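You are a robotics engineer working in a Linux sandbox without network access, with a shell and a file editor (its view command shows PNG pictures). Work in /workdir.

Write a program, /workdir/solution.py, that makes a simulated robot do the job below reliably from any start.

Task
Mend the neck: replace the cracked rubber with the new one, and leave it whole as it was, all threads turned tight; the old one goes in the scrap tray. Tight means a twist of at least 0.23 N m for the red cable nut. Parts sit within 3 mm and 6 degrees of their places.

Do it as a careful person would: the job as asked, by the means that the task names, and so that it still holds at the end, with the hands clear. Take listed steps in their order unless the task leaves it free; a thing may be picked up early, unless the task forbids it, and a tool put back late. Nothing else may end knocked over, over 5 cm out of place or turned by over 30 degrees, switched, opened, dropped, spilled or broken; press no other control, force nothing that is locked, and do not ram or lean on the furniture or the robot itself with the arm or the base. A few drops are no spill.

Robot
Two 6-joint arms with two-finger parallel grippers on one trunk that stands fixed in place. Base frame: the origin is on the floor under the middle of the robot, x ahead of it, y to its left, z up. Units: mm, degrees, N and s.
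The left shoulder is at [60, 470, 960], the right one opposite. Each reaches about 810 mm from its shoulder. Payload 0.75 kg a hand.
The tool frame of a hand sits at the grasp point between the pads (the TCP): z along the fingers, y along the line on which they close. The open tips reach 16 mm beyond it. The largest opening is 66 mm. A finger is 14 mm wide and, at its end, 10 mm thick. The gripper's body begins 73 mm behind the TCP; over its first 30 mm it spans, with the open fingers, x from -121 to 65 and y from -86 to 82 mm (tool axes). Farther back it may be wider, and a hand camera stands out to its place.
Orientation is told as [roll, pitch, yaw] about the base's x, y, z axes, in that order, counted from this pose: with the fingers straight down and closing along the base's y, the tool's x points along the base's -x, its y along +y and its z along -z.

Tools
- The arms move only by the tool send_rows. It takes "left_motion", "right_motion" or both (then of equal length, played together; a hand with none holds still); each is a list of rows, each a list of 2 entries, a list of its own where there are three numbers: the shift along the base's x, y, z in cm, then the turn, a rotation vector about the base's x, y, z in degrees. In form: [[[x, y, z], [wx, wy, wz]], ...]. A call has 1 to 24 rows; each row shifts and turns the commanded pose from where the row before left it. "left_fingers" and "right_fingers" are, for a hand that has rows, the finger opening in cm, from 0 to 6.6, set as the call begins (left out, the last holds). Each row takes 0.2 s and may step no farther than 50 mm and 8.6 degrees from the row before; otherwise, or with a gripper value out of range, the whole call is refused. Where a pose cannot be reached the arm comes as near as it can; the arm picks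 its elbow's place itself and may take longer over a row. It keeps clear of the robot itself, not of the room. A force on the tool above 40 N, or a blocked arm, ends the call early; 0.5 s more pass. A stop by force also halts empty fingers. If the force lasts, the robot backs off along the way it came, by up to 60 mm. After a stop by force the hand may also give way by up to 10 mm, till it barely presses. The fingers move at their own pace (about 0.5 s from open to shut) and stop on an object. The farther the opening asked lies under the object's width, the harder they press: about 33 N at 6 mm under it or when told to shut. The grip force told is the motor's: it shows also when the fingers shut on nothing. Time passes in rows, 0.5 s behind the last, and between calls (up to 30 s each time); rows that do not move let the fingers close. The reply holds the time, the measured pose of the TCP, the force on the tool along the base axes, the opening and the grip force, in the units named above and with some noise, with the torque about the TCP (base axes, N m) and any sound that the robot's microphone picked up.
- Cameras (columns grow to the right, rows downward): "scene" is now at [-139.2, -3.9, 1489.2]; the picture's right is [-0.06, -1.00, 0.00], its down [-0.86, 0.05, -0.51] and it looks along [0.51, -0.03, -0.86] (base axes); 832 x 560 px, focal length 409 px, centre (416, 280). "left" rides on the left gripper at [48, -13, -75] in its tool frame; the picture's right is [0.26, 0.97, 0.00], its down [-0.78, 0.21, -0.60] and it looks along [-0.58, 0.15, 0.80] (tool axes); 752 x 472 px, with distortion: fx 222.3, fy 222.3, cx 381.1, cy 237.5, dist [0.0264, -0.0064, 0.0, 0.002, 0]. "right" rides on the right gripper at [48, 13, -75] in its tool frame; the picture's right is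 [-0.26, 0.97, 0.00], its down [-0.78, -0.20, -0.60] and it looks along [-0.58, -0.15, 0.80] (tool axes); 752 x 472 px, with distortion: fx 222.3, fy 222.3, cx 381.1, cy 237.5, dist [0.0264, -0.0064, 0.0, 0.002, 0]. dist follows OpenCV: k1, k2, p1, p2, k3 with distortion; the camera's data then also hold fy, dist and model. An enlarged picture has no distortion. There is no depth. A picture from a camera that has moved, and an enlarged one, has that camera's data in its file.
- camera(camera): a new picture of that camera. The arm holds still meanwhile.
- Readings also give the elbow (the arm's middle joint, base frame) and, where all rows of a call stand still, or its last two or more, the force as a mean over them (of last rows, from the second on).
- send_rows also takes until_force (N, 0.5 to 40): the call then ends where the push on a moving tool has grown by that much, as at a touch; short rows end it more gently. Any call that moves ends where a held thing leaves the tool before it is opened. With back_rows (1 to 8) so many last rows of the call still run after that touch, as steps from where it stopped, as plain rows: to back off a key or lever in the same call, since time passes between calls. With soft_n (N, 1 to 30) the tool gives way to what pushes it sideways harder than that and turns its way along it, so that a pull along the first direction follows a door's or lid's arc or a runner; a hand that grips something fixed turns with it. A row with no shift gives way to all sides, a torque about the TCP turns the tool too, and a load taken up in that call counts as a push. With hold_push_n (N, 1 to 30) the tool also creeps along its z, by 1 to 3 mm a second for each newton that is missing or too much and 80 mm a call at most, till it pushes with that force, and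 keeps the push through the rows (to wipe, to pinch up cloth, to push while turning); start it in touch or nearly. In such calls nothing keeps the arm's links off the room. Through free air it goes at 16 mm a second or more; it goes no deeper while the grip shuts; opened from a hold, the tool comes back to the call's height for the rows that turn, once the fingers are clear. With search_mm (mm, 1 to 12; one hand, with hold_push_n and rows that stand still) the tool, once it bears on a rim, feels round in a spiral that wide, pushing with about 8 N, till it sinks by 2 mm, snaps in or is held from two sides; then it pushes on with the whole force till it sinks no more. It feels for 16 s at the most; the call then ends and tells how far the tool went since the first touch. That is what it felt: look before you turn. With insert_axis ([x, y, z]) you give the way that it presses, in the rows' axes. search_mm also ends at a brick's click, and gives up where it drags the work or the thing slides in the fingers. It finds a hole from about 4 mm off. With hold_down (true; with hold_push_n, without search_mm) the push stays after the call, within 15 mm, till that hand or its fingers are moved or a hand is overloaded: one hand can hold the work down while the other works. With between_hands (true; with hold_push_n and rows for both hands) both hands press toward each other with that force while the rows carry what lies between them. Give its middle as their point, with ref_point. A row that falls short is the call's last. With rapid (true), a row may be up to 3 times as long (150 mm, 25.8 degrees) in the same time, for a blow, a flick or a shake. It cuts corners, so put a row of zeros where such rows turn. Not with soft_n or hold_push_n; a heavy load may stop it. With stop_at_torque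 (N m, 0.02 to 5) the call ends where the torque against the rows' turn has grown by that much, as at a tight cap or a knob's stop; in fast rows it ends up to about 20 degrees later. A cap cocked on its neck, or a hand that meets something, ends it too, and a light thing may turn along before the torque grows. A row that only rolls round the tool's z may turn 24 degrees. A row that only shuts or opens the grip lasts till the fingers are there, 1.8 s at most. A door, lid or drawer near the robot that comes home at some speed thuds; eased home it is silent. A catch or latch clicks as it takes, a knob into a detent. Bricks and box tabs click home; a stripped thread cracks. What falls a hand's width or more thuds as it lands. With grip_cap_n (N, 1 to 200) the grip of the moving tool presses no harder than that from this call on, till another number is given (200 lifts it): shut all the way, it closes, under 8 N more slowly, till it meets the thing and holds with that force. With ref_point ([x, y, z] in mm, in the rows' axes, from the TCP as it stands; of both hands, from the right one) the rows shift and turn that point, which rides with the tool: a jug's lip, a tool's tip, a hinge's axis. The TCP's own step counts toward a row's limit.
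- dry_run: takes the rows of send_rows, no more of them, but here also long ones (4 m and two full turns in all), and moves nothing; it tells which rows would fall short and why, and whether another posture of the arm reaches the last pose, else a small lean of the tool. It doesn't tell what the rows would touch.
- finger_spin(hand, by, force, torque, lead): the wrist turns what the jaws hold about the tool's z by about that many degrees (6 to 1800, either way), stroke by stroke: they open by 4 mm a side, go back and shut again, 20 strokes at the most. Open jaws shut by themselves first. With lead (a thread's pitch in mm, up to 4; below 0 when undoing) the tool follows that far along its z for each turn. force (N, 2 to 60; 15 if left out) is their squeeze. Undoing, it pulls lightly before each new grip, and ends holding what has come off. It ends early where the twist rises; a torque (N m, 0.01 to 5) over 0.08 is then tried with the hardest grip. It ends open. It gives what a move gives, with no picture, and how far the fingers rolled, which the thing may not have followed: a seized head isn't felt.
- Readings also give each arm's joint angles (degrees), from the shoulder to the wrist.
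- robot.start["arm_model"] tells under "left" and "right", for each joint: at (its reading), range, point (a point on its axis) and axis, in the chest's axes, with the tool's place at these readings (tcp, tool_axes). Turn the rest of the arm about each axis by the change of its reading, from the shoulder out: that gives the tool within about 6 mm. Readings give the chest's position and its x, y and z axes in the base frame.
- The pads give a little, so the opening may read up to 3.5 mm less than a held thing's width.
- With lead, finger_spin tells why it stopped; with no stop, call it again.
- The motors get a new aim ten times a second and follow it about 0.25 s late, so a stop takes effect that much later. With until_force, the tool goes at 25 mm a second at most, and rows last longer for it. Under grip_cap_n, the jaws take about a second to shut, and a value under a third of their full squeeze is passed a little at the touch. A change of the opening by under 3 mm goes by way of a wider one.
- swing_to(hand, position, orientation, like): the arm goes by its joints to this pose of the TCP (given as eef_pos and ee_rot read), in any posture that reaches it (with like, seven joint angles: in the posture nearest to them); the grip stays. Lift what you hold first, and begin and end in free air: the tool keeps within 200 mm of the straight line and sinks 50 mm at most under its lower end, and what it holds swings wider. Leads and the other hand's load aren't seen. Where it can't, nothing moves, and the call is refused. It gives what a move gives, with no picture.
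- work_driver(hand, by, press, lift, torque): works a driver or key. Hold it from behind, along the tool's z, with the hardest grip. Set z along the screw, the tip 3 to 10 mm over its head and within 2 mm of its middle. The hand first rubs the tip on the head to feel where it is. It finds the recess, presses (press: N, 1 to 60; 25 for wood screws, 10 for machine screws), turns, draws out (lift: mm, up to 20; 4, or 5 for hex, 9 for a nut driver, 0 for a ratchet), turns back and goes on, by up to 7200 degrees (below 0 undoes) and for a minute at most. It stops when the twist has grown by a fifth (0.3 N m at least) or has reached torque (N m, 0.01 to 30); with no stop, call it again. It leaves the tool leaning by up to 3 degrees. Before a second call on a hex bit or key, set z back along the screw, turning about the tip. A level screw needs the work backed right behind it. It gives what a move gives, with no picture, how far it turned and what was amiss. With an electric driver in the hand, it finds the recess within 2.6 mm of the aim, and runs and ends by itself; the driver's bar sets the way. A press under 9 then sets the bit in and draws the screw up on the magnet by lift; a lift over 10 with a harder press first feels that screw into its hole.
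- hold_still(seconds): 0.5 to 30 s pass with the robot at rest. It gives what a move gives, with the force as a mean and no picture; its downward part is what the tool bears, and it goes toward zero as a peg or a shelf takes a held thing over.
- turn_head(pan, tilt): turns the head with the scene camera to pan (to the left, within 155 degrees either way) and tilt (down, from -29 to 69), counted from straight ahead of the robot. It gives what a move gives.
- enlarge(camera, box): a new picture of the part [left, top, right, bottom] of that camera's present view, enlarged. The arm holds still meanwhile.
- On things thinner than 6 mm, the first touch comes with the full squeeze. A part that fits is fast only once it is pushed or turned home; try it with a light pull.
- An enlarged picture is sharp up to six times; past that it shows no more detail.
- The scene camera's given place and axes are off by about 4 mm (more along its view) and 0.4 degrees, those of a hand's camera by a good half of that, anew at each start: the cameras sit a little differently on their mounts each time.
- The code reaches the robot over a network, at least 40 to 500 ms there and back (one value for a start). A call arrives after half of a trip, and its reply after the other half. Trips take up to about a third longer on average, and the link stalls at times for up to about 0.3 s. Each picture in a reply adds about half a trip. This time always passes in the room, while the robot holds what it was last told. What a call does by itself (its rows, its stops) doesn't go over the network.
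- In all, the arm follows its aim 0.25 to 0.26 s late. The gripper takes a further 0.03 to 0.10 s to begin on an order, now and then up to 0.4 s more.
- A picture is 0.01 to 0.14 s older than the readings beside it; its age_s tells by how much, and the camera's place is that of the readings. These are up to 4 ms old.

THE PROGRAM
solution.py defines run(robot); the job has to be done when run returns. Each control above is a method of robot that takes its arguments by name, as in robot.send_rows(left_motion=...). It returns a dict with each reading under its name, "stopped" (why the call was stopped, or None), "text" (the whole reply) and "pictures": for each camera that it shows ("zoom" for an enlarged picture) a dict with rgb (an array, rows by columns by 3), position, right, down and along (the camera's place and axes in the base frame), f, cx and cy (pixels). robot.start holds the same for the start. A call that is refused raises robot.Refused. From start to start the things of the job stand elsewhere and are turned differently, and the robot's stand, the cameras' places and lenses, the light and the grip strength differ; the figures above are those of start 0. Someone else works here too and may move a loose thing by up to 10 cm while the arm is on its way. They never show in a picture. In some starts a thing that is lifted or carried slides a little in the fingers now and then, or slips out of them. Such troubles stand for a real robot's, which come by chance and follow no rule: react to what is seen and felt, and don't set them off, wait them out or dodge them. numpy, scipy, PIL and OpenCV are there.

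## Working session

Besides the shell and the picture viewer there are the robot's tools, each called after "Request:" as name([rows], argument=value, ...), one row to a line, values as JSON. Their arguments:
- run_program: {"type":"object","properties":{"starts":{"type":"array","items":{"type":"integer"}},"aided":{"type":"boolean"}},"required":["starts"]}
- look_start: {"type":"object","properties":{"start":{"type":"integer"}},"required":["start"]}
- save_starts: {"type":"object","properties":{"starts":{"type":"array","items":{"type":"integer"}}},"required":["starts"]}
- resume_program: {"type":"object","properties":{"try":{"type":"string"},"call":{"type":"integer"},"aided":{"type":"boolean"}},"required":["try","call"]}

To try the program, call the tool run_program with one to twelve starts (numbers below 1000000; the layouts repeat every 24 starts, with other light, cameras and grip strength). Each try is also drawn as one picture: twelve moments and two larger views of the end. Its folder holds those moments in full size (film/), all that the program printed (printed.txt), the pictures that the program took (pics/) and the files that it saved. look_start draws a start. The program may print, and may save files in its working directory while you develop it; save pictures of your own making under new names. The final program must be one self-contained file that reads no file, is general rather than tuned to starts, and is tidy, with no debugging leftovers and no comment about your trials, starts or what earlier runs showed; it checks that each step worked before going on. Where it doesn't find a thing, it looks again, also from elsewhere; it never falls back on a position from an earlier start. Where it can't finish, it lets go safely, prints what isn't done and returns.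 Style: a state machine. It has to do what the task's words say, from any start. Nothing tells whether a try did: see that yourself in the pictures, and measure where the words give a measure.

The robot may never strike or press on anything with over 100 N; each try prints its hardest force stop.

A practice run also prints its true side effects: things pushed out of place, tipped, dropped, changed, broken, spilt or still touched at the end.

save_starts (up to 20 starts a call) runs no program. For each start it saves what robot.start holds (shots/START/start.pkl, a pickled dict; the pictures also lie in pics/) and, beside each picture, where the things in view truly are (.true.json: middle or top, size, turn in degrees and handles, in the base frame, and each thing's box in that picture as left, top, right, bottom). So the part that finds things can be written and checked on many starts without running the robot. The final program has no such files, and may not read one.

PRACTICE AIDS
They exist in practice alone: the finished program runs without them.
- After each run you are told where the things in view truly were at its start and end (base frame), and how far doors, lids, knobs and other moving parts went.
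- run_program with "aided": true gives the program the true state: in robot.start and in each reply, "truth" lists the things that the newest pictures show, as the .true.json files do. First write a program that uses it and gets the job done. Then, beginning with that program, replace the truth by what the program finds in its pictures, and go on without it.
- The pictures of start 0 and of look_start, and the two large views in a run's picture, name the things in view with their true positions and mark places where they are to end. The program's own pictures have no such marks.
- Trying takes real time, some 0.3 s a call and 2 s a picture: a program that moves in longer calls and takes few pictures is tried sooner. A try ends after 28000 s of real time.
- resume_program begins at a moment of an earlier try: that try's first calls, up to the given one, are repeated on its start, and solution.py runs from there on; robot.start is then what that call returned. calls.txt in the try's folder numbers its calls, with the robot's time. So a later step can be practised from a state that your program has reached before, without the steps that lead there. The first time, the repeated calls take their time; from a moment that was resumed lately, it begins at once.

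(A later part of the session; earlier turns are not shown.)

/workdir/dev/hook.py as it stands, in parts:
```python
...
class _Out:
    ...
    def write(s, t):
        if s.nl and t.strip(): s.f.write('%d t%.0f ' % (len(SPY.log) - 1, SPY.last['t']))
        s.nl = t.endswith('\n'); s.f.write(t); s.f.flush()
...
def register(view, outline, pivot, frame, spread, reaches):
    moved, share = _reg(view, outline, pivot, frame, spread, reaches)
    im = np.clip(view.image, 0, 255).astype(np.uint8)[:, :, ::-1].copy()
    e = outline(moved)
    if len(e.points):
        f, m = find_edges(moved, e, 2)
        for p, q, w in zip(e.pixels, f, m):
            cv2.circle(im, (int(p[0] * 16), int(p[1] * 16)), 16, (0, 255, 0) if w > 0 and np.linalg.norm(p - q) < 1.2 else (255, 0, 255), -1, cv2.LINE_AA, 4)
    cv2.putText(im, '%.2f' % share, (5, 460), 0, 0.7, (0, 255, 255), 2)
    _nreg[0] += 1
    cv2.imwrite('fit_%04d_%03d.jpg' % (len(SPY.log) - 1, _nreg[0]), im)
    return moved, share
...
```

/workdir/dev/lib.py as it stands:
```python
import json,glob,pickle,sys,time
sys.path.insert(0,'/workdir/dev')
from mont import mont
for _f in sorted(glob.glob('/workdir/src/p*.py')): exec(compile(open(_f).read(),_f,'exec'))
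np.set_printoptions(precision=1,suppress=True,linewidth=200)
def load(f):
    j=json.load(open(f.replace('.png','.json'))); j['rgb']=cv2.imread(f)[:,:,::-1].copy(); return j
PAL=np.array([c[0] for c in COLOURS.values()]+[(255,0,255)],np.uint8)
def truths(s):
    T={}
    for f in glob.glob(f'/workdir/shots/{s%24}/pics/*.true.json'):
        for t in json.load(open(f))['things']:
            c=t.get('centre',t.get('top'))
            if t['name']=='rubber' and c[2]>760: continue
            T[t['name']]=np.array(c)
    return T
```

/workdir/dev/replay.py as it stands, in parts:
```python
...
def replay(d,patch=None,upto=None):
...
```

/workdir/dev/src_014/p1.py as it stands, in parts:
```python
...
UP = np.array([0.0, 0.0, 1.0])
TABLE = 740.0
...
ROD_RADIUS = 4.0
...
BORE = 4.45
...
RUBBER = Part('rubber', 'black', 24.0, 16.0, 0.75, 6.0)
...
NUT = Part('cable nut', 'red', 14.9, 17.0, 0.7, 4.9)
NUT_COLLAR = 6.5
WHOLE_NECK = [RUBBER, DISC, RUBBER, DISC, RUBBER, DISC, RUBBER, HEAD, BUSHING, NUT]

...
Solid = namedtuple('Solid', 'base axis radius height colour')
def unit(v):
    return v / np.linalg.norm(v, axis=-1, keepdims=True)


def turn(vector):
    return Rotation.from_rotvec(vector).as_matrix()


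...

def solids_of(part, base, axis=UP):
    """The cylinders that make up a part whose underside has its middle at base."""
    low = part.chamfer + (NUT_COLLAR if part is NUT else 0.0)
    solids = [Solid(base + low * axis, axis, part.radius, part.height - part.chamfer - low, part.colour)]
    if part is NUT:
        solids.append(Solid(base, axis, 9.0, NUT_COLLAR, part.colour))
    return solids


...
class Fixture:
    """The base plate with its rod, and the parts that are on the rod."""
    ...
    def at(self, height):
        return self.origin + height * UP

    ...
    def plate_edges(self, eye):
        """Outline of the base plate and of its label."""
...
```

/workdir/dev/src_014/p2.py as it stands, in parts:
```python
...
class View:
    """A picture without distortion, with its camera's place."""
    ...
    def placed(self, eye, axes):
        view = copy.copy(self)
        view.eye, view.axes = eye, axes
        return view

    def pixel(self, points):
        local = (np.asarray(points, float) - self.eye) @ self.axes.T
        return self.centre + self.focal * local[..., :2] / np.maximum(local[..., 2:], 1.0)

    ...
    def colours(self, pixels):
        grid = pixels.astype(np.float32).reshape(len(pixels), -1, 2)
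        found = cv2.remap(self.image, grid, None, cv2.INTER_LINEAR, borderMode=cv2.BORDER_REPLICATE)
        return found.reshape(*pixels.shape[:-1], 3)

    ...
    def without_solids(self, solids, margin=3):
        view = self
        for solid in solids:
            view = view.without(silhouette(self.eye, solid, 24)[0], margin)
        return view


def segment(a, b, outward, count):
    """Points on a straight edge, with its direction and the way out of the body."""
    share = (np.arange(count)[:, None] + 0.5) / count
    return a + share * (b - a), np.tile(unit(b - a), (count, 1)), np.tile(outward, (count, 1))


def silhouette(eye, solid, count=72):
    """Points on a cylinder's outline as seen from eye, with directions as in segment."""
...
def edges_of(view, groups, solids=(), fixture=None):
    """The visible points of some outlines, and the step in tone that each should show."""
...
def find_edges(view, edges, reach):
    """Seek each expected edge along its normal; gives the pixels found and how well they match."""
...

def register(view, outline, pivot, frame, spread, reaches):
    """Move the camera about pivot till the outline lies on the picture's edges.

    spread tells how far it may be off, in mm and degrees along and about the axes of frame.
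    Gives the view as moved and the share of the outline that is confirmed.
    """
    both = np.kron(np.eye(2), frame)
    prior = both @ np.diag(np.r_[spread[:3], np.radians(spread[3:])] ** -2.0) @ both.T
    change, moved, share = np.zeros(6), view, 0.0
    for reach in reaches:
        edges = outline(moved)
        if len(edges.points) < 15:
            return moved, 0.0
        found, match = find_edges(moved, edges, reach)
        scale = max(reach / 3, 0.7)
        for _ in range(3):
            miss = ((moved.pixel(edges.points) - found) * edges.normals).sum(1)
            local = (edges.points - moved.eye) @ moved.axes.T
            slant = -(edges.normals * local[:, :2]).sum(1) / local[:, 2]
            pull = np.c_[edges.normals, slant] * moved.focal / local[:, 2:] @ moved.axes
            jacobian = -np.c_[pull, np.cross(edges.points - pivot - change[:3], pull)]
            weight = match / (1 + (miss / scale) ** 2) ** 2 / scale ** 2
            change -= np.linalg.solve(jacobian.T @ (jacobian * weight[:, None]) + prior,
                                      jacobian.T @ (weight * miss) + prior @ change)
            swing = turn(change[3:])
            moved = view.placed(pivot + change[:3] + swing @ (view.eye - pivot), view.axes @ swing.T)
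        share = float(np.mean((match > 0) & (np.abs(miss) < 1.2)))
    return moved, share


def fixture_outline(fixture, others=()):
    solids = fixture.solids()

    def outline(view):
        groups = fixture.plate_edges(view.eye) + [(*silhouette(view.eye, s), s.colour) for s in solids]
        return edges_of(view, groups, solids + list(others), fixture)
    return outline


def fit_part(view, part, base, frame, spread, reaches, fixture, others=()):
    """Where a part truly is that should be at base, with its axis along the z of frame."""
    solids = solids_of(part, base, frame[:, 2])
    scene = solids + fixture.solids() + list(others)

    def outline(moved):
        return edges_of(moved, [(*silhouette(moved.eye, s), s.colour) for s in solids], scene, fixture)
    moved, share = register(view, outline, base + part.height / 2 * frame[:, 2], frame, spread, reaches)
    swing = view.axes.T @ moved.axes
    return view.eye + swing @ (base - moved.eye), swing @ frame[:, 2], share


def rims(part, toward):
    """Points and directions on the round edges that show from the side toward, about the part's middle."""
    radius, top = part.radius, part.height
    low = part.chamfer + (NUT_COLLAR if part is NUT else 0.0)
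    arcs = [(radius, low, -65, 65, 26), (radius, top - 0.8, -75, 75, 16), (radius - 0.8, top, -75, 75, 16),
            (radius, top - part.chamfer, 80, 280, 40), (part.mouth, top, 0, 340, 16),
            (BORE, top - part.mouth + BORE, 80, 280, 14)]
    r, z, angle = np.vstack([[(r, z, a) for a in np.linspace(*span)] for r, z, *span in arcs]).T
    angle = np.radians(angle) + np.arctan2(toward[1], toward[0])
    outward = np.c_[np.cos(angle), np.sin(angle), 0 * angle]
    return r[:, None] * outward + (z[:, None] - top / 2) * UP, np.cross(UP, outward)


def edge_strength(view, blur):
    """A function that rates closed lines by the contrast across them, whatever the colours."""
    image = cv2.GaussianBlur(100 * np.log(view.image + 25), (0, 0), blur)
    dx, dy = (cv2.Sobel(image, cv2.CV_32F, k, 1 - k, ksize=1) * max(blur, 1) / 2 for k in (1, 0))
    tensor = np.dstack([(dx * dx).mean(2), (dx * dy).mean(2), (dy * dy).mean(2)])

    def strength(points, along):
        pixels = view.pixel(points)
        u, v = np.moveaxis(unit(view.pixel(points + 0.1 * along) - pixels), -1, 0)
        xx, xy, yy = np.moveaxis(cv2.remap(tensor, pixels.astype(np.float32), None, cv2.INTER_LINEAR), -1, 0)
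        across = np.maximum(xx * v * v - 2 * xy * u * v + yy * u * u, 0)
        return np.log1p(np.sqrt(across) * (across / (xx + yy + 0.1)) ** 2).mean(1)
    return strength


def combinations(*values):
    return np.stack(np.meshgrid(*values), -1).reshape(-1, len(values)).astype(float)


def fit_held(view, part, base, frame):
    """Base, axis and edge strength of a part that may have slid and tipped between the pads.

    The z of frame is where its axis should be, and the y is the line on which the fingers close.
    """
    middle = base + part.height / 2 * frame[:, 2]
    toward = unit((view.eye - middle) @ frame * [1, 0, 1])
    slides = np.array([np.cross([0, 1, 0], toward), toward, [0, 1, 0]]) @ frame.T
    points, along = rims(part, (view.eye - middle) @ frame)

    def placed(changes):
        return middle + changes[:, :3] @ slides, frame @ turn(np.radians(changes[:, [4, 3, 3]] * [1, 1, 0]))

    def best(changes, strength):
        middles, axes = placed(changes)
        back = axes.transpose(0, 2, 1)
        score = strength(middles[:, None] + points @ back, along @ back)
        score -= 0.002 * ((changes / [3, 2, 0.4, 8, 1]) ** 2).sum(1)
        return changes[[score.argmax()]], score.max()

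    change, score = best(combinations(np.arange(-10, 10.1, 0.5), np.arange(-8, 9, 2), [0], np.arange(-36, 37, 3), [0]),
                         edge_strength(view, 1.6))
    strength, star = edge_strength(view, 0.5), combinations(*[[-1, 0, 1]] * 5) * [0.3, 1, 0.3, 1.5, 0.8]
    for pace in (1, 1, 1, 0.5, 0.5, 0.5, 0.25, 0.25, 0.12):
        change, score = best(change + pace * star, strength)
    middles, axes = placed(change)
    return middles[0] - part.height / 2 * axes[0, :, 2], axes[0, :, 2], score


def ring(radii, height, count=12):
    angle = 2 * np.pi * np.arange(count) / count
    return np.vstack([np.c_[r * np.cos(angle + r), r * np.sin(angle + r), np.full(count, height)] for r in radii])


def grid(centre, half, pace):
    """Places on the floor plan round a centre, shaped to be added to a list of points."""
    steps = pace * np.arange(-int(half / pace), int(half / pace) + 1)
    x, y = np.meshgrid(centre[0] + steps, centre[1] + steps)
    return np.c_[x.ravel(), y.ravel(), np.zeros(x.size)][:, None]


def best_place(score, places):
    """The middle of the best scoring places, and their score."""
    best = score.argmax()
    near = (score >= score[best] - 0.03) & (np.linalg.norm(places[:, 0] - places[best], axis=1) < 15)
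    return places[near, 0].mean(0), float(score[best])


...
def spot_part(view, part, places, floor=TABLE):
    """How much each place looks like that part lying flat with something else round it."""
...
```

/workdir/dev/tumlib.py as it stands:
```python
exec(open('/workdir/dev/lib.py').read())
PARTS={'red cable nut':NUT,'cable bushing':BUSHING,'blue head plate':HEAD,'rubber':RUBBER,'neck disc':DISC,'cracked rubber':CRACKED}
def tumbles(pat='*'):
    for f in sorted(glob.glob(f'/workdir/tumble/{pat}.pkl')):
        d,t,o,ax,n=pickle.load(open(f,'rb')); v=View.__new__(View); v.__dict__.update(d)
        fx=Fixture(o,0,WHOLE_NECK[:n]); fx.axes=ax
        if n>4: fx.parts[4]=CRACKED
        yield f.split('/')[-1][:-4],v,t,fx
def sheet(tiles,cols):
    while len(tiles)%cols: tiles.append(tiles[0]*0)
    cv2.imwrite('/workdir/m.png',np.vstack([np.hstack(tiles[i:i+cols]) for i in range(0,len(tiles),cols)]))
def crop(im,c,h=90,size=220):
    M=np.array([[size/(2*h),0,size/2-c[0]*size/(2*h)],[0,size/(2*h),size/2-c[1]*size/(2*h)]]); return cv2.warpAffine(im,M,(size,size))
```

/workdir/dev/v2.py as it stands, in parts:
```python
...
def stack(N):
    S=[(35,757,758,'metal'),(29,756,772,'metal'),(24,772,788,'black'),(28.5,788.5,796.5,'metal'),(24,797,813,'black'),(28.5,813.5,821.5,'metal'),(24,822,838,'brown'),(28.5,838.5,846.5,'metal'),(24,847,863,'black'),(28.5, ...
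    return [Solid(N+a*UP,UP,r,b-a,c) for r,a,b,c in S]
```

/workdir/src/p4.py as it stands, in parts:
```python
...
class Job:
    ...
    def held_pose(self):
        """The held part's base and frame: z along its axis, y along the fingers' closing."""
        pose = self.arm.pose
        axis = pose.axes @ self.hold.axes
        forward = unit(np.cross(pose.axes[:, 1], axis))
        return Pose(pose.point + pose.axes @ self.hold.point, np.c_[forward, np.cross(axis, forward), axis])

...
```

View /workdir/m.png

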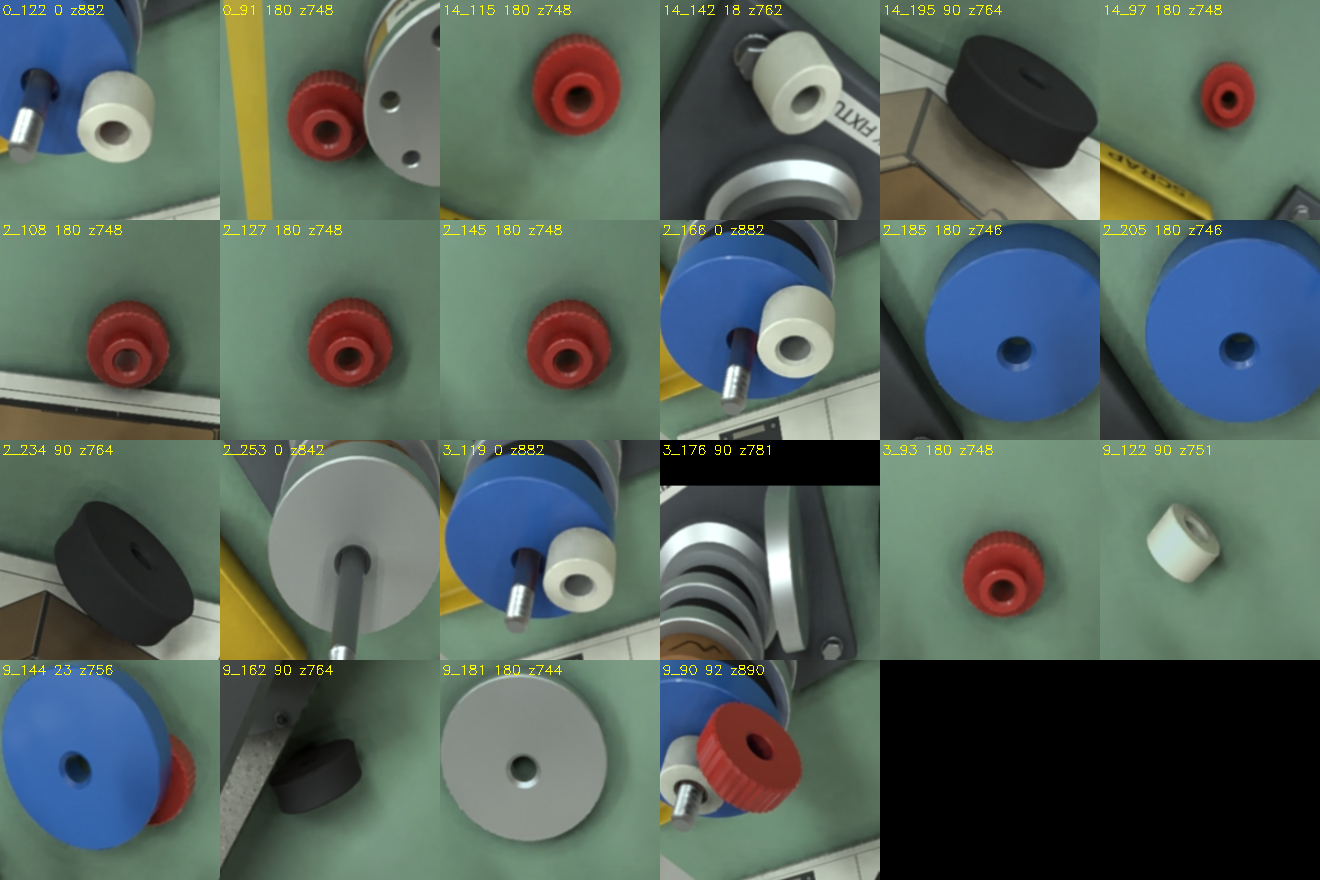

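```bash
cd /workdir && cat > dev/acc.py <<'E'
import pickle,sys,numpy as np,re,glob
NAMES = {'cable nut': 'red cable nut', 'bushing': 'cable bushing', 'head plate': 'blue head plate'}
for d in sys.argv[1:]:
    L=pickle.load(open(d+'/log.pkl','rb')); out=[]
    th=lambda e:(e['truth']['things'] if isinstance(e['truth'],dict) else e['truth'])
    o=[t for t in th(L[0]) if t['name']=='red cable nut'][0]['centre']
    for l in open(d+'/log.txt'):
        m=re.match(r'(\d+) t\d+ wriggle (\D+) (-?[\d.]+)',l)
        if not m: continue
        i=int(m[1]); c=[t for t in th(L[i-1]) if t['name']==NAMES.get(m[2],m[2]) and t['centre'][2]>890]
        if c: t=c[0]; h=t['size'][2]; out.append('%s(%d,%d,%d)t%d:%s'%(m[2][:4],t['centre'][0]-o[0],t['centre'][1]-o[1],t['centre'][2]-h/2-902,t['tilt'],m[3]))
    print(d[5:],*out)
E
python3 dev/acc.py runs/014_*; cat > dev/grab_neck.py <<'E'
import sys,pickle,os,copy; sys.path.insert(0,'/workdir/dev')
from replay import replay
os.makedirs('/workdir/neck',exist_ok=True)
for d in sys.argv[1:]:
    rec=[]
    def patch(G,r):
        reg=G['register']
        def register(view,outline,pivot,frame,spread,reaches):
            f=sys._getframe(1); res=reg(view,outline,pivot,frame,spread,reaches); name=f.f_code.co_name
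            small=dict(view.__dict__,image=view.image.astype('float16'))
            if name=='sight_neck':
                fx=f.f_locals['self'].fixture
                rec.append(('neck',r.i,small,fx.origin,fx.axes,[p.name for p in fx.parts],pivot,f.f_locals['first'],res[1],res[0].eye,res[0].axes))
            if name=='calibrate': rec.append(('fingers',r.i,small,f.f_locals['self'].opening,res[1],res[0].eye))
            return res
        G['register']=register
        if '015' in d:
            def run(robot):
                j=G['Job'](robot); s=j.survey
                try:
                    while s!=j.plan: s=s()
                except G['Setback']: pass
            G['run']=run
    try: replay(d,patch)
    except Exception as e: print('stop',repr(e)[:80])
    pickle.dump(rec,open('/workdir/neck/'+d.split('/')[-1]+'.pkl','wb')); print(d,len(rec))
E
time python3 dev/grab_neck.py runs/014_* runs/015_* runs/013_*
```

```text
014_start13 rubb(-1,-1,4)t0:5.63 rubb(-1,-2,9)t0:13.3 neck(2,-2,4)t1:0.46 neck(2,-1,3)t1:14.08 rubb(2,-1,5)t0:9.55 head(1,-1,3)t1:16.91 bush(3,-2,2)t1:14.23 cabl(0,0,10)t180:3.96
014_start17 rubb(-1,0,6)t1:10.18 neck(1,-1,2)t0:12.75 rubb(1,-2,4)t1:11.88 head(1,-1,4)t1:13.25 bush(-1,1,3)t0:12.54 cabl(-1,1,4)t0:8.88
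014_start7 rubb(0,2,0)t1:5.7 rubb(0,2,0)t0:8.67 neck(-1,2,0)t1:12.32 rubb(2,1,8)t1:16.15 head(0,-1,2)t0:12.68 bush(2,0,1)t1:14.73 cabl(0,0,4)t2:7.1
runs/014_start13 41
stop AssertionError((258, 'enlarge', 'swing_to'))
runs/014_start17 15
stop AssertionError((287, 'enlarge', 'swing_to'))
runs/014_start7 20
runs/015_start0 4
runs/015_start14 4
runs/015_start2 4
runs/015_start20 1
runs/015_start3 4
runs/015_start9 4
runs/013_start13 31
stop AssertionError((109, 'swing_to', 'send_rows'))
runs/013_start3 5
runs/013_start4 24
runs/013_start7 7
real	2m8.397s
user	2m1.438s
sys	0m6.442s
```

```bash
cd /workdir && cat > dev/acc2.py <<'E'
import sys,numpy as np; sys.path.insert(0,'/workdir/dev')
from replay import replay
NAMES = {'cable nut': 'red cable nut', 'bushing': 'cable bushing', 'head plate': 'blue head plate'}
np.set_printoptions(precision=1,suppress=True)
for d in sys.argv[1:]:
    def patch(G,r):
        J=G['Job']; A=G['Arm']; sh=J.sight_held; wr=A.wriggle; S={}
        def err(j):
            e=r.L[r.i]; T=e['truth']['things'] if isinstance(e['truth'],dict) else e['truth']; p=j.item.part
            c=[t for t in T if t['name']==NAMES.get(p.name,p.name) and t['centre'][2]>890]
            h=j.held_pose(); m=h.point+p.height/2*h.axes[:,2]
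            o=[t for t in (r.L[0]['truth']['things'] if isinstance(r.L[0]['truth'],dict) else r.L[0]['truth']) if t['name']=='red cable nut'][0]['centre']
            return (np.array(c[0]['centre'])-[o[0],o[1],0]-(m-j.fixture.origin))@h.axes if c else None, (m-j.fixture.origin)@h.axes*[1,1,0]
        def sight_held(j,v):
            x=sh(j,v); S['j']=j; S['e']=err(j)[0]; return x
        def wriggle(a,g,rad):
            print(r.i,a.side,S['j'].item.part.name,'true-pred at sight',S['e'],'at above',*err(S['j']),file=sys.stderr); wr(a,g,rad)
        J.sight_held=sight_held; A.wriggle=wriggle
    try: replay(d,patch)
    except AssertionError: pass
E
python3 dev/acc2.py runs/014_start13 runs/014_start7 runs/014_start17
```

```text
183 right rubber true-pred at sight [-0.8 -0.7 -0. ] at above [-1.3  0.1  0.5] [ 0.1 -0.6  0. ]
192 right rubber true-pred at sight [-1.9 -0.2  0. ] at above [-1.5 -0.7  0.7] [-0.3 -0.7  0. ]
219 left neck disc true-pred at sight [1.6 0.8 0. ] at above [2.2 0.4 0.7] [2.8 0.8 0. ]
226 left neck disc true-pred at sight [1.3 0.6 0.9] at above [2.4 0.8 0.5] [0.4 2.7 0. ]
249 left rubber true-pred at sight [0.1 0.3 0.6] at above [1.2 0.8 1.1] [8.2 0.6 0. ]
272 left head plate true-pred at sight [ 0.5 -0.4  0. ] at above [1.3 0.5 0.2] [1.2 0.6 0. ]
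293 left bushing true-pred at sight [ 1.1  0.2 -0.5] at above [2.2 0.9 0.2] [ 4.9 -1.2  0. ]
357 left cable nut true-pred at sight [0.5 0.1 6.7] at above [ 0.  -0.7  7.6] [-1.4  2.6  0. ]
203 left rubber true-pred at sight [-0.7  0.4  0. ] at above [-1.5  1.5 -0.2] [-4.1 -1.7  0. ]
210 left rubber true-pred at sight [-0.7  0.5  0.1] at above [-1.6  1.2 -0.2] [-4.1  0.2  0. ]
235 left neck disc true-pred at sight [ 0.5  0.8 -0.5] at above [-0.6  2.1 -0.4] [-6.7 -3.5  0. ]
257 right rubber true-pred at sight [ 1.  -0.2  3.6] at above [ 1.  -0.1  4.2] [7.2 0.5 0. ]
279 right head plate true-pred at sight [ 0.7 -0.6 -0.7] at above [ 0.2 -0.7 -0.1] [-1.9 -1.3  0. ]
203 right rubber true-pred at sight [-0.3 -0.   0.8] at above [-0.5  0.2  1.1] [3.8 1.3 0. ]
250 right neck disc true-pred at sight [-0.5 -0.7 -0.2] at above [-0.5 -0.9 -0.2] [0.7 2.  0. ]
```

```bash
cd /workdir && cat > dev/necklib.py <<'E'
exec(open('/workdir/dev/tumlib.py').read())
BYNAME={p.name:p for p in PARTS.values()}
def mkview(d):
    v=View.__new__(View); v.__dict__.update(d); v.image=v.image.astype('float32'); return v
def recs(kind,pat='*'):
    for f in sorted(glob.glob(f'/workdir/neck/{pat}.pkl')):
        for r in pickle.load(open(f,'rb')):
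            if r[0]!=kind: continue
            n=f.split('/')[-1][:-4].replace('start','')+':%d'%r[1]; v=mkview(r[2])
            if kind=='neck':
                fx=Fixture(r[3],0,[BYNAME[p] for p in r[5]]); fx.axes=r[4]; yield (n,v,fx)+tuple(r[6:])
            else: yield (n,v)+tuple(r[3:])
def overlay(moved,outline):
    im=np.clip(moved.image,0,255).astype(np.uint8)[:,:,::-1].copy(); e=outline(moved); f,m=find_edges(moved,e,2)
    for p,q,w in zip(e.pixels,f,m): cv2.circle(im,(int(p[0]*16),int(p[1]*16)),12,(0,255,0) if w>0 and np.linalg.norm(p-q)<1.2 else (255,0,255),-1,cv2.LINE_AA,4)
    return im
E
python3 - <<'E'
exec(open('/workdir/dev/necklib.py').read())
T=[]
for n,v,fx,pivot,first,share,eye,axes in recs('neck','014_start13'):
    if n.split(':')[1] in ('200','206','218','234','156','280'):
        m=v.placed(eye,axes); im=np.clip(m.image,0,255).astype(np.uint8)[:,:,::-1].copy(); c=m.pixel(fx.at(875)); im=crop(im,c,70,420)
        for z in (860,880,890,900):
            s=Solid(fx.at(z),UP,4,0.01,'x')
            for p in m.pixel(silhouette(m.eye,s,4)[0][-4:]): cv2.circle(im,tuple(((p-c)*3+210).astype(int)),1,(0,0,255),-1)
        T.append(im); print(n,m.colours(m.pixel(np.array([[fx.at(z) for z in (855,865,875,880,885,890,895)]]))).round().astype(int).tolist())
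sheet(T,3)
E
```

```text
014_13:156 [[[74, 66, 50], [74, 69, 53], [73, 70, 56], [80, 82, 71], [189, 201, 196], [204, 216, 209], [127, 133, 127]]]
014_13:200 [[[44, 53, 47], [51, 63, 55], [54, 68, 59], [56, 70, 60], [146, 156, 155], [146, 156, 154], [136, 145, 143]]]
014_13:206 [[[51, 56, 48], [54, 61, 51], [56, 64, 55], [166, 176, 169], [214, 225, 217], [222, 233, 224], [94, 97, 91]]]
014_13:218 [[[104, 114, 92], [106, 111, 107], [104, 109, 105], [103, 108, 104], [102, 107, 104], [103, 107, 103], [103, 108, 104]]]
014_13:234 [[[78, 82, 79], [78, 82, 79], [78, 82, 78], [134, 142, 137], [163, 173, 167], [168, 177, 171], [91, 94, 86]]]
014_13:280 [[[42, 86, 152], [27, 36, 53], [37, 53, 81], [104, 115, 125], [176, 186, 181], [183, 193, 188], [94, 97, 92]]]
```

View /workdir/m.png

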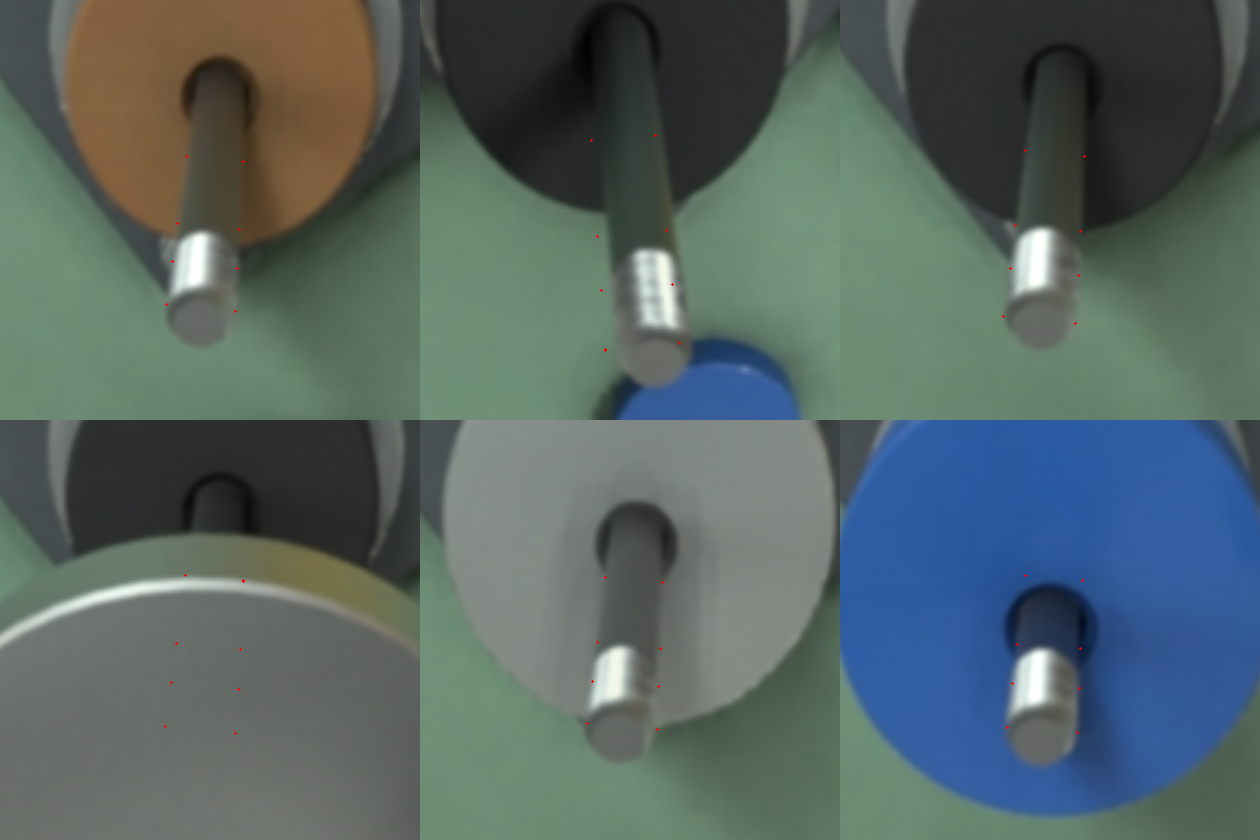

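```bash
cd /workdir && python3 - <<'E'
s=open('src/p2.py').read()
s=s.replace("""        groups = fixture.plate_edges(view.eye) + [(*silhouette(view.eye, s), s.colour) for s in solids]
        return edges_of(view, groups, solids + list(others), fixture)""","""        groups = [(*silhouette(view.eye, s), s.colour) for s in solids if s.radius > ROD_RADIUS]
        return edges_of(view, groups + fixture.plate_edges(view.eye), solids, fixture)""")
s=s.replace("def fixture_outline(fixture, others=()):","def fixture_outline(fixture):")
s=s.replace("def fit_part(view, part, base, frame, spread, reaches, fixture, others=()):","def fit_part(view, part, base, spread, reaches, fixture):")
s=s.replace('''    """Where a part truly is that should be at base, with its axis along the z of frame."""
    solids = solids_of(part, base, frame[:, 2])
    scene = solids + fixture.solids() + list(others)
''','''    """Where an upright part truly is that should be at base, and the share of its outline that is confirmed."""
    solids = solids_of(part, base)
    scene = solids + fixture.solids()
''')
s=s.replace("""    moved, share = register(view, outline, base + part.height / 2 * frame[:, 2], frame, spread, reaches)
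    swing = view.axes.T @ moved.axes
    return view.eye + swing @ (base - moved.eye), swing @ frame[:, 2], share
""","""    moved, share = register(view, outline, base + part.height / 2 * UP, spread, reaches)
    return view.eye + view.axes.T @ moved.axes @ (base - moved.eye), share
""")
s=s.replace("def register(view, outline, pivot, frame, spread, reaches):","def register(view, outline, pivot, spread, reaches):")
s=s.replace("along and about the axes of frame.","along and about the axes.")
s=s.replace("""    both = np.kron(np.eye(2), frame)
    prior = both @ np.diag(np.r_[spread[:3], np.radians(spread[3:])] ** -2.0) @ both.T
""","""    prior = np.diag(np.r_[spread[:3], np.radians(spread[3:])] ** -2.0)
""")
a=s.index("def rims(part, toward):"); b=s.index("def edge_strength")
s=s[:a]+'''def arcs(*spans):
    """Points and directions on arcs round z, each given by radius, height, first and last angle, and count."""
    r, z, angle = np.vstack([[(r, z, a) for a in np.radians(np.linspace(*span))] for r, z, *span in spans]).T
    outward = np.c_[np.cos(angle), np.sin(angle), 0 * angle]
    return r[:, None] * outward + z[:, None] * UP, np.cross(UP, outward)


def rims(part, collar_up=False):
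    """The round edges that show from above and from +x, about the middle of the part's widest piece."""
    radius, half = part.radius, part.height / 2 - collar(part) / 2
    top, mouth = (half + NUT_COLLAR, RUBBER.mouth) if collar_up else (half, part.mouth)
    return arcs((radius, part.chamfer - half, -65, 65, 26), (radius, half - 0.8, -75, 75, 16),
                (radius - 0.8, half, -75, 75, 16), (radius, half - part.chamfer, 80, 280, 40),
                (mouth, top, 0, 340, 16), (BORE, top - mouth + BORE, 80, 280, 14),
                (COLLAR_RADIUS, top, 0, 345, 24) if collar_up else (mouth, top, 10, 190, 2))


'''+s[b:]
a=s.index("def fit_held"); b=s.index("def ring(")
s=s[:a]+'''def climb(rate, start, steps, paces=(1, 1, 1, 0.5, 0.5, 0.5, 0.25, 0.25, 0.12)):
    """The best numbers near start, sought in ever shorter steps, and their rating."""
    star = combinations(*[[-1, 0, 1]] * len(start)) * steps
    for pace in paces:
        tries = start + pace * star
        ratings = rate(tries)
        start = tries[ratings.argmax()]
    return start, ratings.max()


def facing_frames(axes, toward):
    """For each axis three rows: the way toward the camera across it, the way to the side, and itself."""
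    side = unit(np.cross(axes, toward) + 1e-9)
    return np.stack([np.cross(side, axes), side, axes], 1)


def fit_held(view, part, middle, frame):
    """Middle, axis and edge strength of a part that may have slid and tipped between the pads.

    The z of frame is where its axis should be, and the y is the line on which the fingers close.
    """
    toward = unit((view.eye - middle) @ frame * [1, 0, 1])
    slides = np.array([np.cross([0, 1, 0], toward), toward, [0, 1, 0]]) @ frame.T
    points, along = rims(part)

    def placed(changes):
        axes = turn(np.radians(changes[:, [4, 3, 3]] * [1, 1, 0]))[:, :, 2] @ frame.T
        return middle + changes[:, :3] @ slides, axes

    def rate(changes):
        middles, axes = placed(changes)
        frames = facing_frames(axes, view.eye - middles)
        doubt = 0.002 * ((changes / [3, 2, 0.4, 8, 1]) ** 2).sum(1)
        return strength(middles[:, None] + points @ frames, along @ frames) - doubt

    tries = combinations(np.arange(-10, 10.1, 0.5), np.arange(-8, 9, 2), [0], np.arange(-36, 37, 3), [0])
    strength = edge_strength(view, 1.6)
    start = tries[rate(tries).argmax()]
    strength = edge_strength(view, 0.5)
    change, rating = climb(rate, start, [0.3, 1, 0.3, 1.5, 0.8])
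    (middle,), (axis,) = placed(change[None])
    return middle, axis, rating


def fit_loose(view, part, middle, collar_up):
    """Middle, axis and rating of a part that lies near middle in any way, with that end toward the camera."""
    radius, half = part.radius, part.height / 2 - collar(part) / 2
    toward = unit(view.eye - middle)
    slides = facing_frames(toward[None], view.axes[0])[0]
    points, along = rims(part, collar_up)
    for side in (1, -1):
        wall = segment(np.array([0, side * radius, -half]), np.array([0, side * radius, half]), UP, 6)
        points, along = np.r_[points, wall[0]], np.r_[along, wall[1]]
    inside, outside = (arcs((radius + by, half + by, 90, 270, 14), (radius + by, -half - by, -90, 90, 14))[0]
                       for by in (-1.8, 2.2))
    if part is NUT:
        inside = np.r_[inside, ring([COLLAR_RADIUS - 2], (half + NUT_COLLAR - 1.5) * (1 if collar_up else -1))]

    def placed(changes):
        return middle + changes[:, :3] @ slides, turn(np.radians(changes[:, 3:]) @ slides[:2]) @ toward

    def rate(changes):
        middles, axes = placed(changes)
        frames = facing_frames(axes, view.eye - middles)
        within, without = (view.share(middles[:, None] + p @ frames, part.colour) for p in (inside, outside))
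        hidden = np.maximum(np.linalg.norm(changes[:, 3:], axis=1) - 92, 0)
        return strength(middles[:, None] + points @ frames, along @ frames) + within - without - hidden

    near = np.arange(-3, 4) * radius / 8
    tries = combinations(near, near, [-12, 12], *[np.arange(-90, 91, 15)] * 2)
    tries = tries[np.linalg.norm(tries[:, 3:], axis=1) < 95]
    strength = edge_strength(view, 3.0)
    ratings, starts = rate(tries), []
    for _ in range(3):
        start = tries[ratings.argmax()]
        ratings[np.linalg.norm(tries[:, 3:] - start[3:], axis=1) < 40] = -np.inf
        starts.append(climb(rate, start, [1, 1, 5, 5, 5], (1, 1, 1, 1, 0.5))[0])
    strength = edge_strength(view, 0.8)
    change, rating = max((climb(rate, start, [0.5, 0.5, 2, 3, 3]) for start in starts), key=lambda found: found[1])
    (middle,), (axis,) = placed(change[None])
    return middle, -axis if collar_up else axis, rating


'''+s[b:]
open('src/p2.py','w').write(s)
s=open('src/p1.py').read()
s=s.replace("NUT_COLLAR = 6.5\n","NUT_COLLAR, COLLAR_RADIUS = 6.5, 8.6\n")
s=s.replace('''def solids_of(part''','''def collar(part):
    return NUT_COLLAR if part is NUT else 0.0


def middle_height(part):
    """How far the middle of a part's widest piece lies above its underside."""
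    return (part.height + collar(part)) / 2


def solids_of(part''')
s=s.replace("low = part.chamfer + (NUT_COLLAR if part is NUT else 0.0)","low = part.chamfer + collar(part)")
s=s.replace("Solid(base, axis, 9.0, NUT_COLLAR","Solid(base, axis, COLLAR_RADIUS, NUT_COLLAR")
open('src/p1.py','w').write(s)
E
sed -i 's/def register(view, outline, pivot, frame, spread, reaches):/def register(view, outline, pivot, spread, reaches):/; s/_reg(view, outline, pivot, frame, spread, reaches)/_reg(view, outline, pivot, spread, reaches)/' dev/hook.py
cat > dev/t_loose.py <<'E'
exec(open('/workdir/dev/necklib.py').read())
T=[]; rng=np.random.default_rng(0)
def draw(v,part,m,ax,im):
    for s in solids_of(part,m-middle_height(part)*ax,ax):
        for z in (0,s.height):
            fr=facing_frames(ax[None],v.eye-m)[0]; P=s.base+z*ax+ring([s.radius],0,40)@fr
            for p in v.pixel(P): cv2.circle(im,(int(p[0]*16),int(p[1]*16)),8,(0,255,255),-1,cv2.LINE_AA,4)
for n,v,t,fx in tumbles(sys.argv[1] if len(sys.argv)>1 else '*'):
    part=PARTS[t['name']]; c=np.array(t['centre']); floor=875 if c[2]>870 else 838 if c[2]>830 else TABLE
    places=grid(c,40,3); place,score=best_place(spot_part(v if floor>TABLE else v.without_solids(fx.solids()),part,places,floor),places)
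    if score<0.2: place=c*[1,1,0]
    t0=time.time(); R=[fit_loose(v,part,place+(floor+middle_height(part))*UP,up) for up in (False,True)[:1+(part is NUT)]]
    m,ax,r=max(R,key=lambda x:x[2])
    print(n,part.name,'spot %.2f'%score,'tilt',t['tilt'],'fit %.0f'%np.degrees(np.arccos(ax[2])),m-c,[round(float(x[2]),2) for x in R],'%.1fs'%(time.time()-t0))
    im=np.clip(v.image,0,255).astype(np.uint8)[:,:,::-1].copy(); draw(v,part,m,ax,im); T.append(crop(im,v.pixel(c),100))
sheet(T,6)
E
python3 dev/t_loose.py
```

```text
0_122 bushing spot 0.81 tilt 0 fit 1 [3.5 0.4 0.1] [3.32] 1.3s
0_91 cable nut spot 0.80 tilt 180 fit 11 [ 10.4  -0.8 -10.1] [2.89, 2.82] 2.4s
14_115 cable nut spot 1.00 tilt 180 fit 180 [-9.5  5.  -5.2] [3.04, 3.06] 2.4s
14_142 bushing spot 0.47 tilt 18 fit 19 [-9.3  2.8 -1.9] [3.19] 1.0s
14_195 rubber spot 0.68 tilt 90 fit 92 [-7.   8.1 -1.6] [3.09] 1.2s
14_97 cable nut spot 1.00 tilt 180 fit 18 [ -7.7   7.8 -11.9] [3.36, 3.27] 2.0s
2_108 cable nut spot 0.79 tilt 180 fit 178 [ 6.6  7.1 -3. ] [2.84, 3.04] 2.0s
2_127 cable nut spot 0.97 tilt 180 fit 179 [ 6.4  7.7 -3.9] [2.92, 3.25] 1.9s
2_145 cable nut spot 0.94 tilt 180 fit 179 [ 7.2  7.3 -3.8] [2.92, 3.24] 2.1s
2_166 bushing spot 0.71 tilt 0 fit 1 [3.8 6.9 1.2] [3.63] 0.9s
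2_185 head plate spot 0.98 tilt 180 fit 0 [4.9 7.4 1.9] [3.12] 1.0s
2_205 head plate spot 1.00 tilt 180 fit 0 [4.2 8.5 2.1] [3.05] 1.0s
2_234 rubber spot 0.66 tilt 90 fit 90 [ 5.7  8.4 -0.4] [3.18] 1.1s
2_253 neck disc spot 0.65 tilt 0 fit 1 [4.2 6.7 2. ] [2.38] 1.0s
3_119 bushing spot 0.75 tilt 0 fit 1 [10.8  5.   0.1] [3.48] 1.0s
3_176 neck disc spot 0.37 tilt 90 fit 96 [ 36.7  -9.5 -44.2] [2.95] 1.0s
3_93 cable nut spot 0.97 tilt 180 fit 180 [12.8  2.5 -4.5] [2.93, 3.2] 2.3s
9_122 bushing spot 1.00 tilt 90 fit 35 [ -1.7 -11.   -8.3] [2.41] 0.9s
9_144 head plate spot 0.92 tilt 23 fit 24 [-5.5 -7.4  0.5] [3.0] 0.9s
9_162 rubber spot 0.59 tilt 90 fit 91 [-18.5  -6.9   0.1] [2.73] 0.9s
9_181 neck disc spot 1.00 tilt 180 fit 1 [-4.8 -8.   0.3] [3.09] 1.1s
9_90 cable nut spot 0.73 tilt 92 fit 94 [-6.7 -2.2  0.7] [3.19, 2.55] 2.0s
```

View /workdir/m.png

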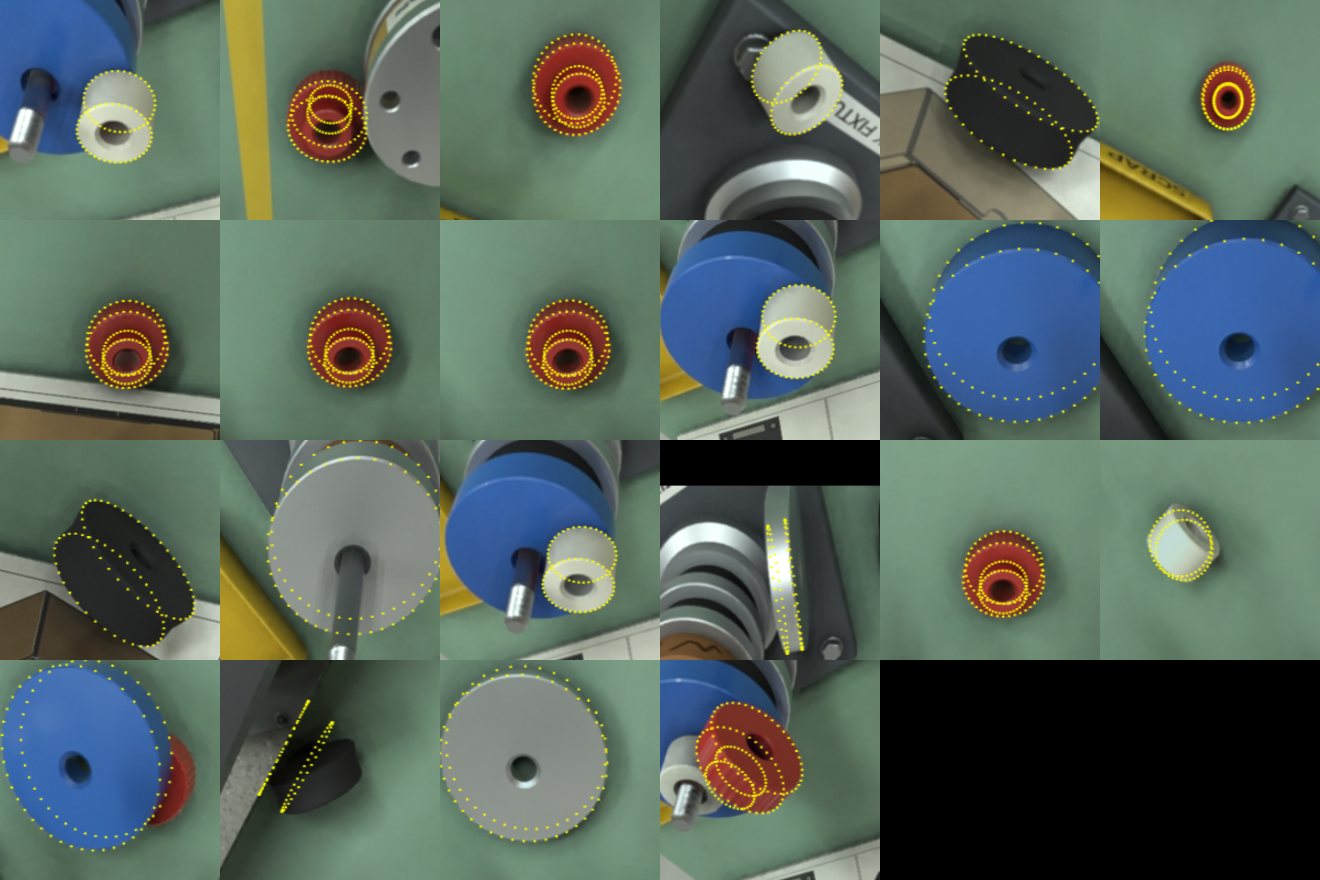

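```bash
cd /workdir && python3 - <<'E'
s=open('src/p1.py').read()
s=s.replace('''def solids_of(part''','''def depth_below(part, rise):
    """How far a part reaches down from that middle, where its axis has this upward component."""
    level = np.sqrt(np.maximum(1 - rise ** 2, 0))
    rim = part.radius * level + (part.height - middle_height(part)) * np.abs(rise)
    return np.maximum(rim, COLLAR_RADIUS * level + middle_height(part) * rise)


def solids_of(part''')
open('src/p1.py','w').write(s)
s=open('src/p2.py').read()
s=s.replace("def fit_loose(view, part, middle, collar_up):","def fit_loose(view, part, middle, floor, collar_up):")
s=s.replace("""        hidden = np.maximum(np.linalg.norm(changes[:, 3:], axis=1) - 92, 0)
        return strength(middles[:, None] + points @ frames, along @ frames) + within - without - hidden
""","""        rise = axes[:, 2] * (-1 if collar_up else 1)
        aloft = middles[:, 2] - depth_below(part, rise) - floor
        doubt = (np.minimum(aloft, 0) / 20) ** 2 + (np.maximum(aloft, 0) / 60) ** 2
        doubt += 0.25 * np.minimum(np.abs(np.sin(2 * np.arccos(np.clip(rise, -1, 1)))) / 0.5, 1) ** 2
        doubt += np.maximum(np.linalg.norm(changes[:, 3:], axis=1) - 92, 0)
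        return strength(middles[:, None] + points @ frames, along @ frames) + within - without - doubt
""")
s=s.replace("tries = combinations(near, near, [-12, 12], *[np.arange(-90, 91, 15)] * 2)","tries = combinations(near, near, [0, 20], *[np.arange(-90, 91, 15)] * 2)")
s=s.replace("""    for _ in range(3):
        start = tries[ratings.argmax()]""","""    for _ in range(5):
        start = tries[ratings.argmax()]""")
s=s.replace("radius, half = part.radius, part.height / 2 - collar(part) / 2","radius, half = part.radius, part.height - middle_height(part)")
open('src/p2.py','w').write(s)
s=open('dev/t_loose.py').read()
s=s.replace("*UP,up)","*UP,floor,up)")
open('dev/t_loose.py','w').write(s)
E
python3 dev/t_loose.py | awk '{$1=$1};1'
```

```text
0_122 bushing spot 0.81 tilt 0 fit 1 [3.5 0.4 0.1] [3.32] 2.2s
0_91 cable nut spot 0.80 tilt 180 fit 176 [ 5.4 -0.9 -4.7] [2.49, 2.76] 4.5s
14_115 cable nut spot 1.00 tilt 180 fit 179 [-9.7 4.9 -4.5] [2.86, 3.05] 4.3s
14_142 bushing spot 0.47 tilt 18 fit 19 [-9.1 3. -2.3] [2.9] 1.9s
14_195 rubber spot 0.68 tilt 90 fit 92 [-7.1 8.1 -1.3] [3.08] 1.6s
14_97 cable nut spot 1.00 tilt 180 fit 1 [-11.1 4.3 1.8] [3.3, 3.25] 4.2s
2_108 cable nut spot 0.79 tilt 180 fit 177 [ 6.6 7.3 -3.3] [2.69, 3.05] 4.1s
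2_127 cable nut spot 0.97 tilt 180 fit 179 [ 6.4 7.7 -3.9] [3.04, 3.24] 4.4s
2_145 cable nut spot 0.94 tilt 180 fit 179 [ 6.7 7.3 -3. ] [3.02, 3.23] 4.7s
2_166 bushing spot 0.71 tilt 0 fit 0 [3.8 6.9 1.2] [3.63] 2.4s
2_185 head plate spot 0.98 tilt 180 fit 0 [4.9 7.4 1.9] [3.12] 1.9s
2_205 head plate spot 1.00 tilt 180 fit 0 [4.3 8.5 1.8] [3.05] 1.9s
2_234 rubber spot 0.66 tilt 90 fit 90 [ 5.6 8.4 -0.2] [3.18] 1.8s
2_253 neck disc spot 0.65 tilt 0 fit 2 [3.8 6.8 2.4] [2.34] 2.3s
3_119 bushing spot 0.75 tilt 0 fit 0 [10.9 5. -0.1] [3.48] 1.9s
3_176 neck disc spot 0.37 tilt 90 fit 97 [ 17.5 -1.4 -11.5] [2.88] 1.9s
3_93 cable nut spot 0.97 tilt 180 fit 180 [12.8 2.5 -4.5] [2.85, 3.19] 4.8s
9_122 bushing spot 1.00 tilt 90 fit 90 [-5.9 -7.5 0.2] [2.98] 2.1s
9_144 head plate spot 0.92 tilt 23 fit 25 [-5.7 -7.1 1.2] [2.74] 1.8s
9_162 rubber spot 0.59 tilt 90 fit 91 [-18.6 -6.8 2.4] [2.73] 2.2s
9_181 neck disc spot 1.00 tilt 180 fit 1 [-4.7 -8.1 0.1] [3.09] 2.1s
9_90 cable nut spot 0.73 tilt 92 fit 93 [-7. -2. 1.] [3.18, 2.54] 4.9s
```

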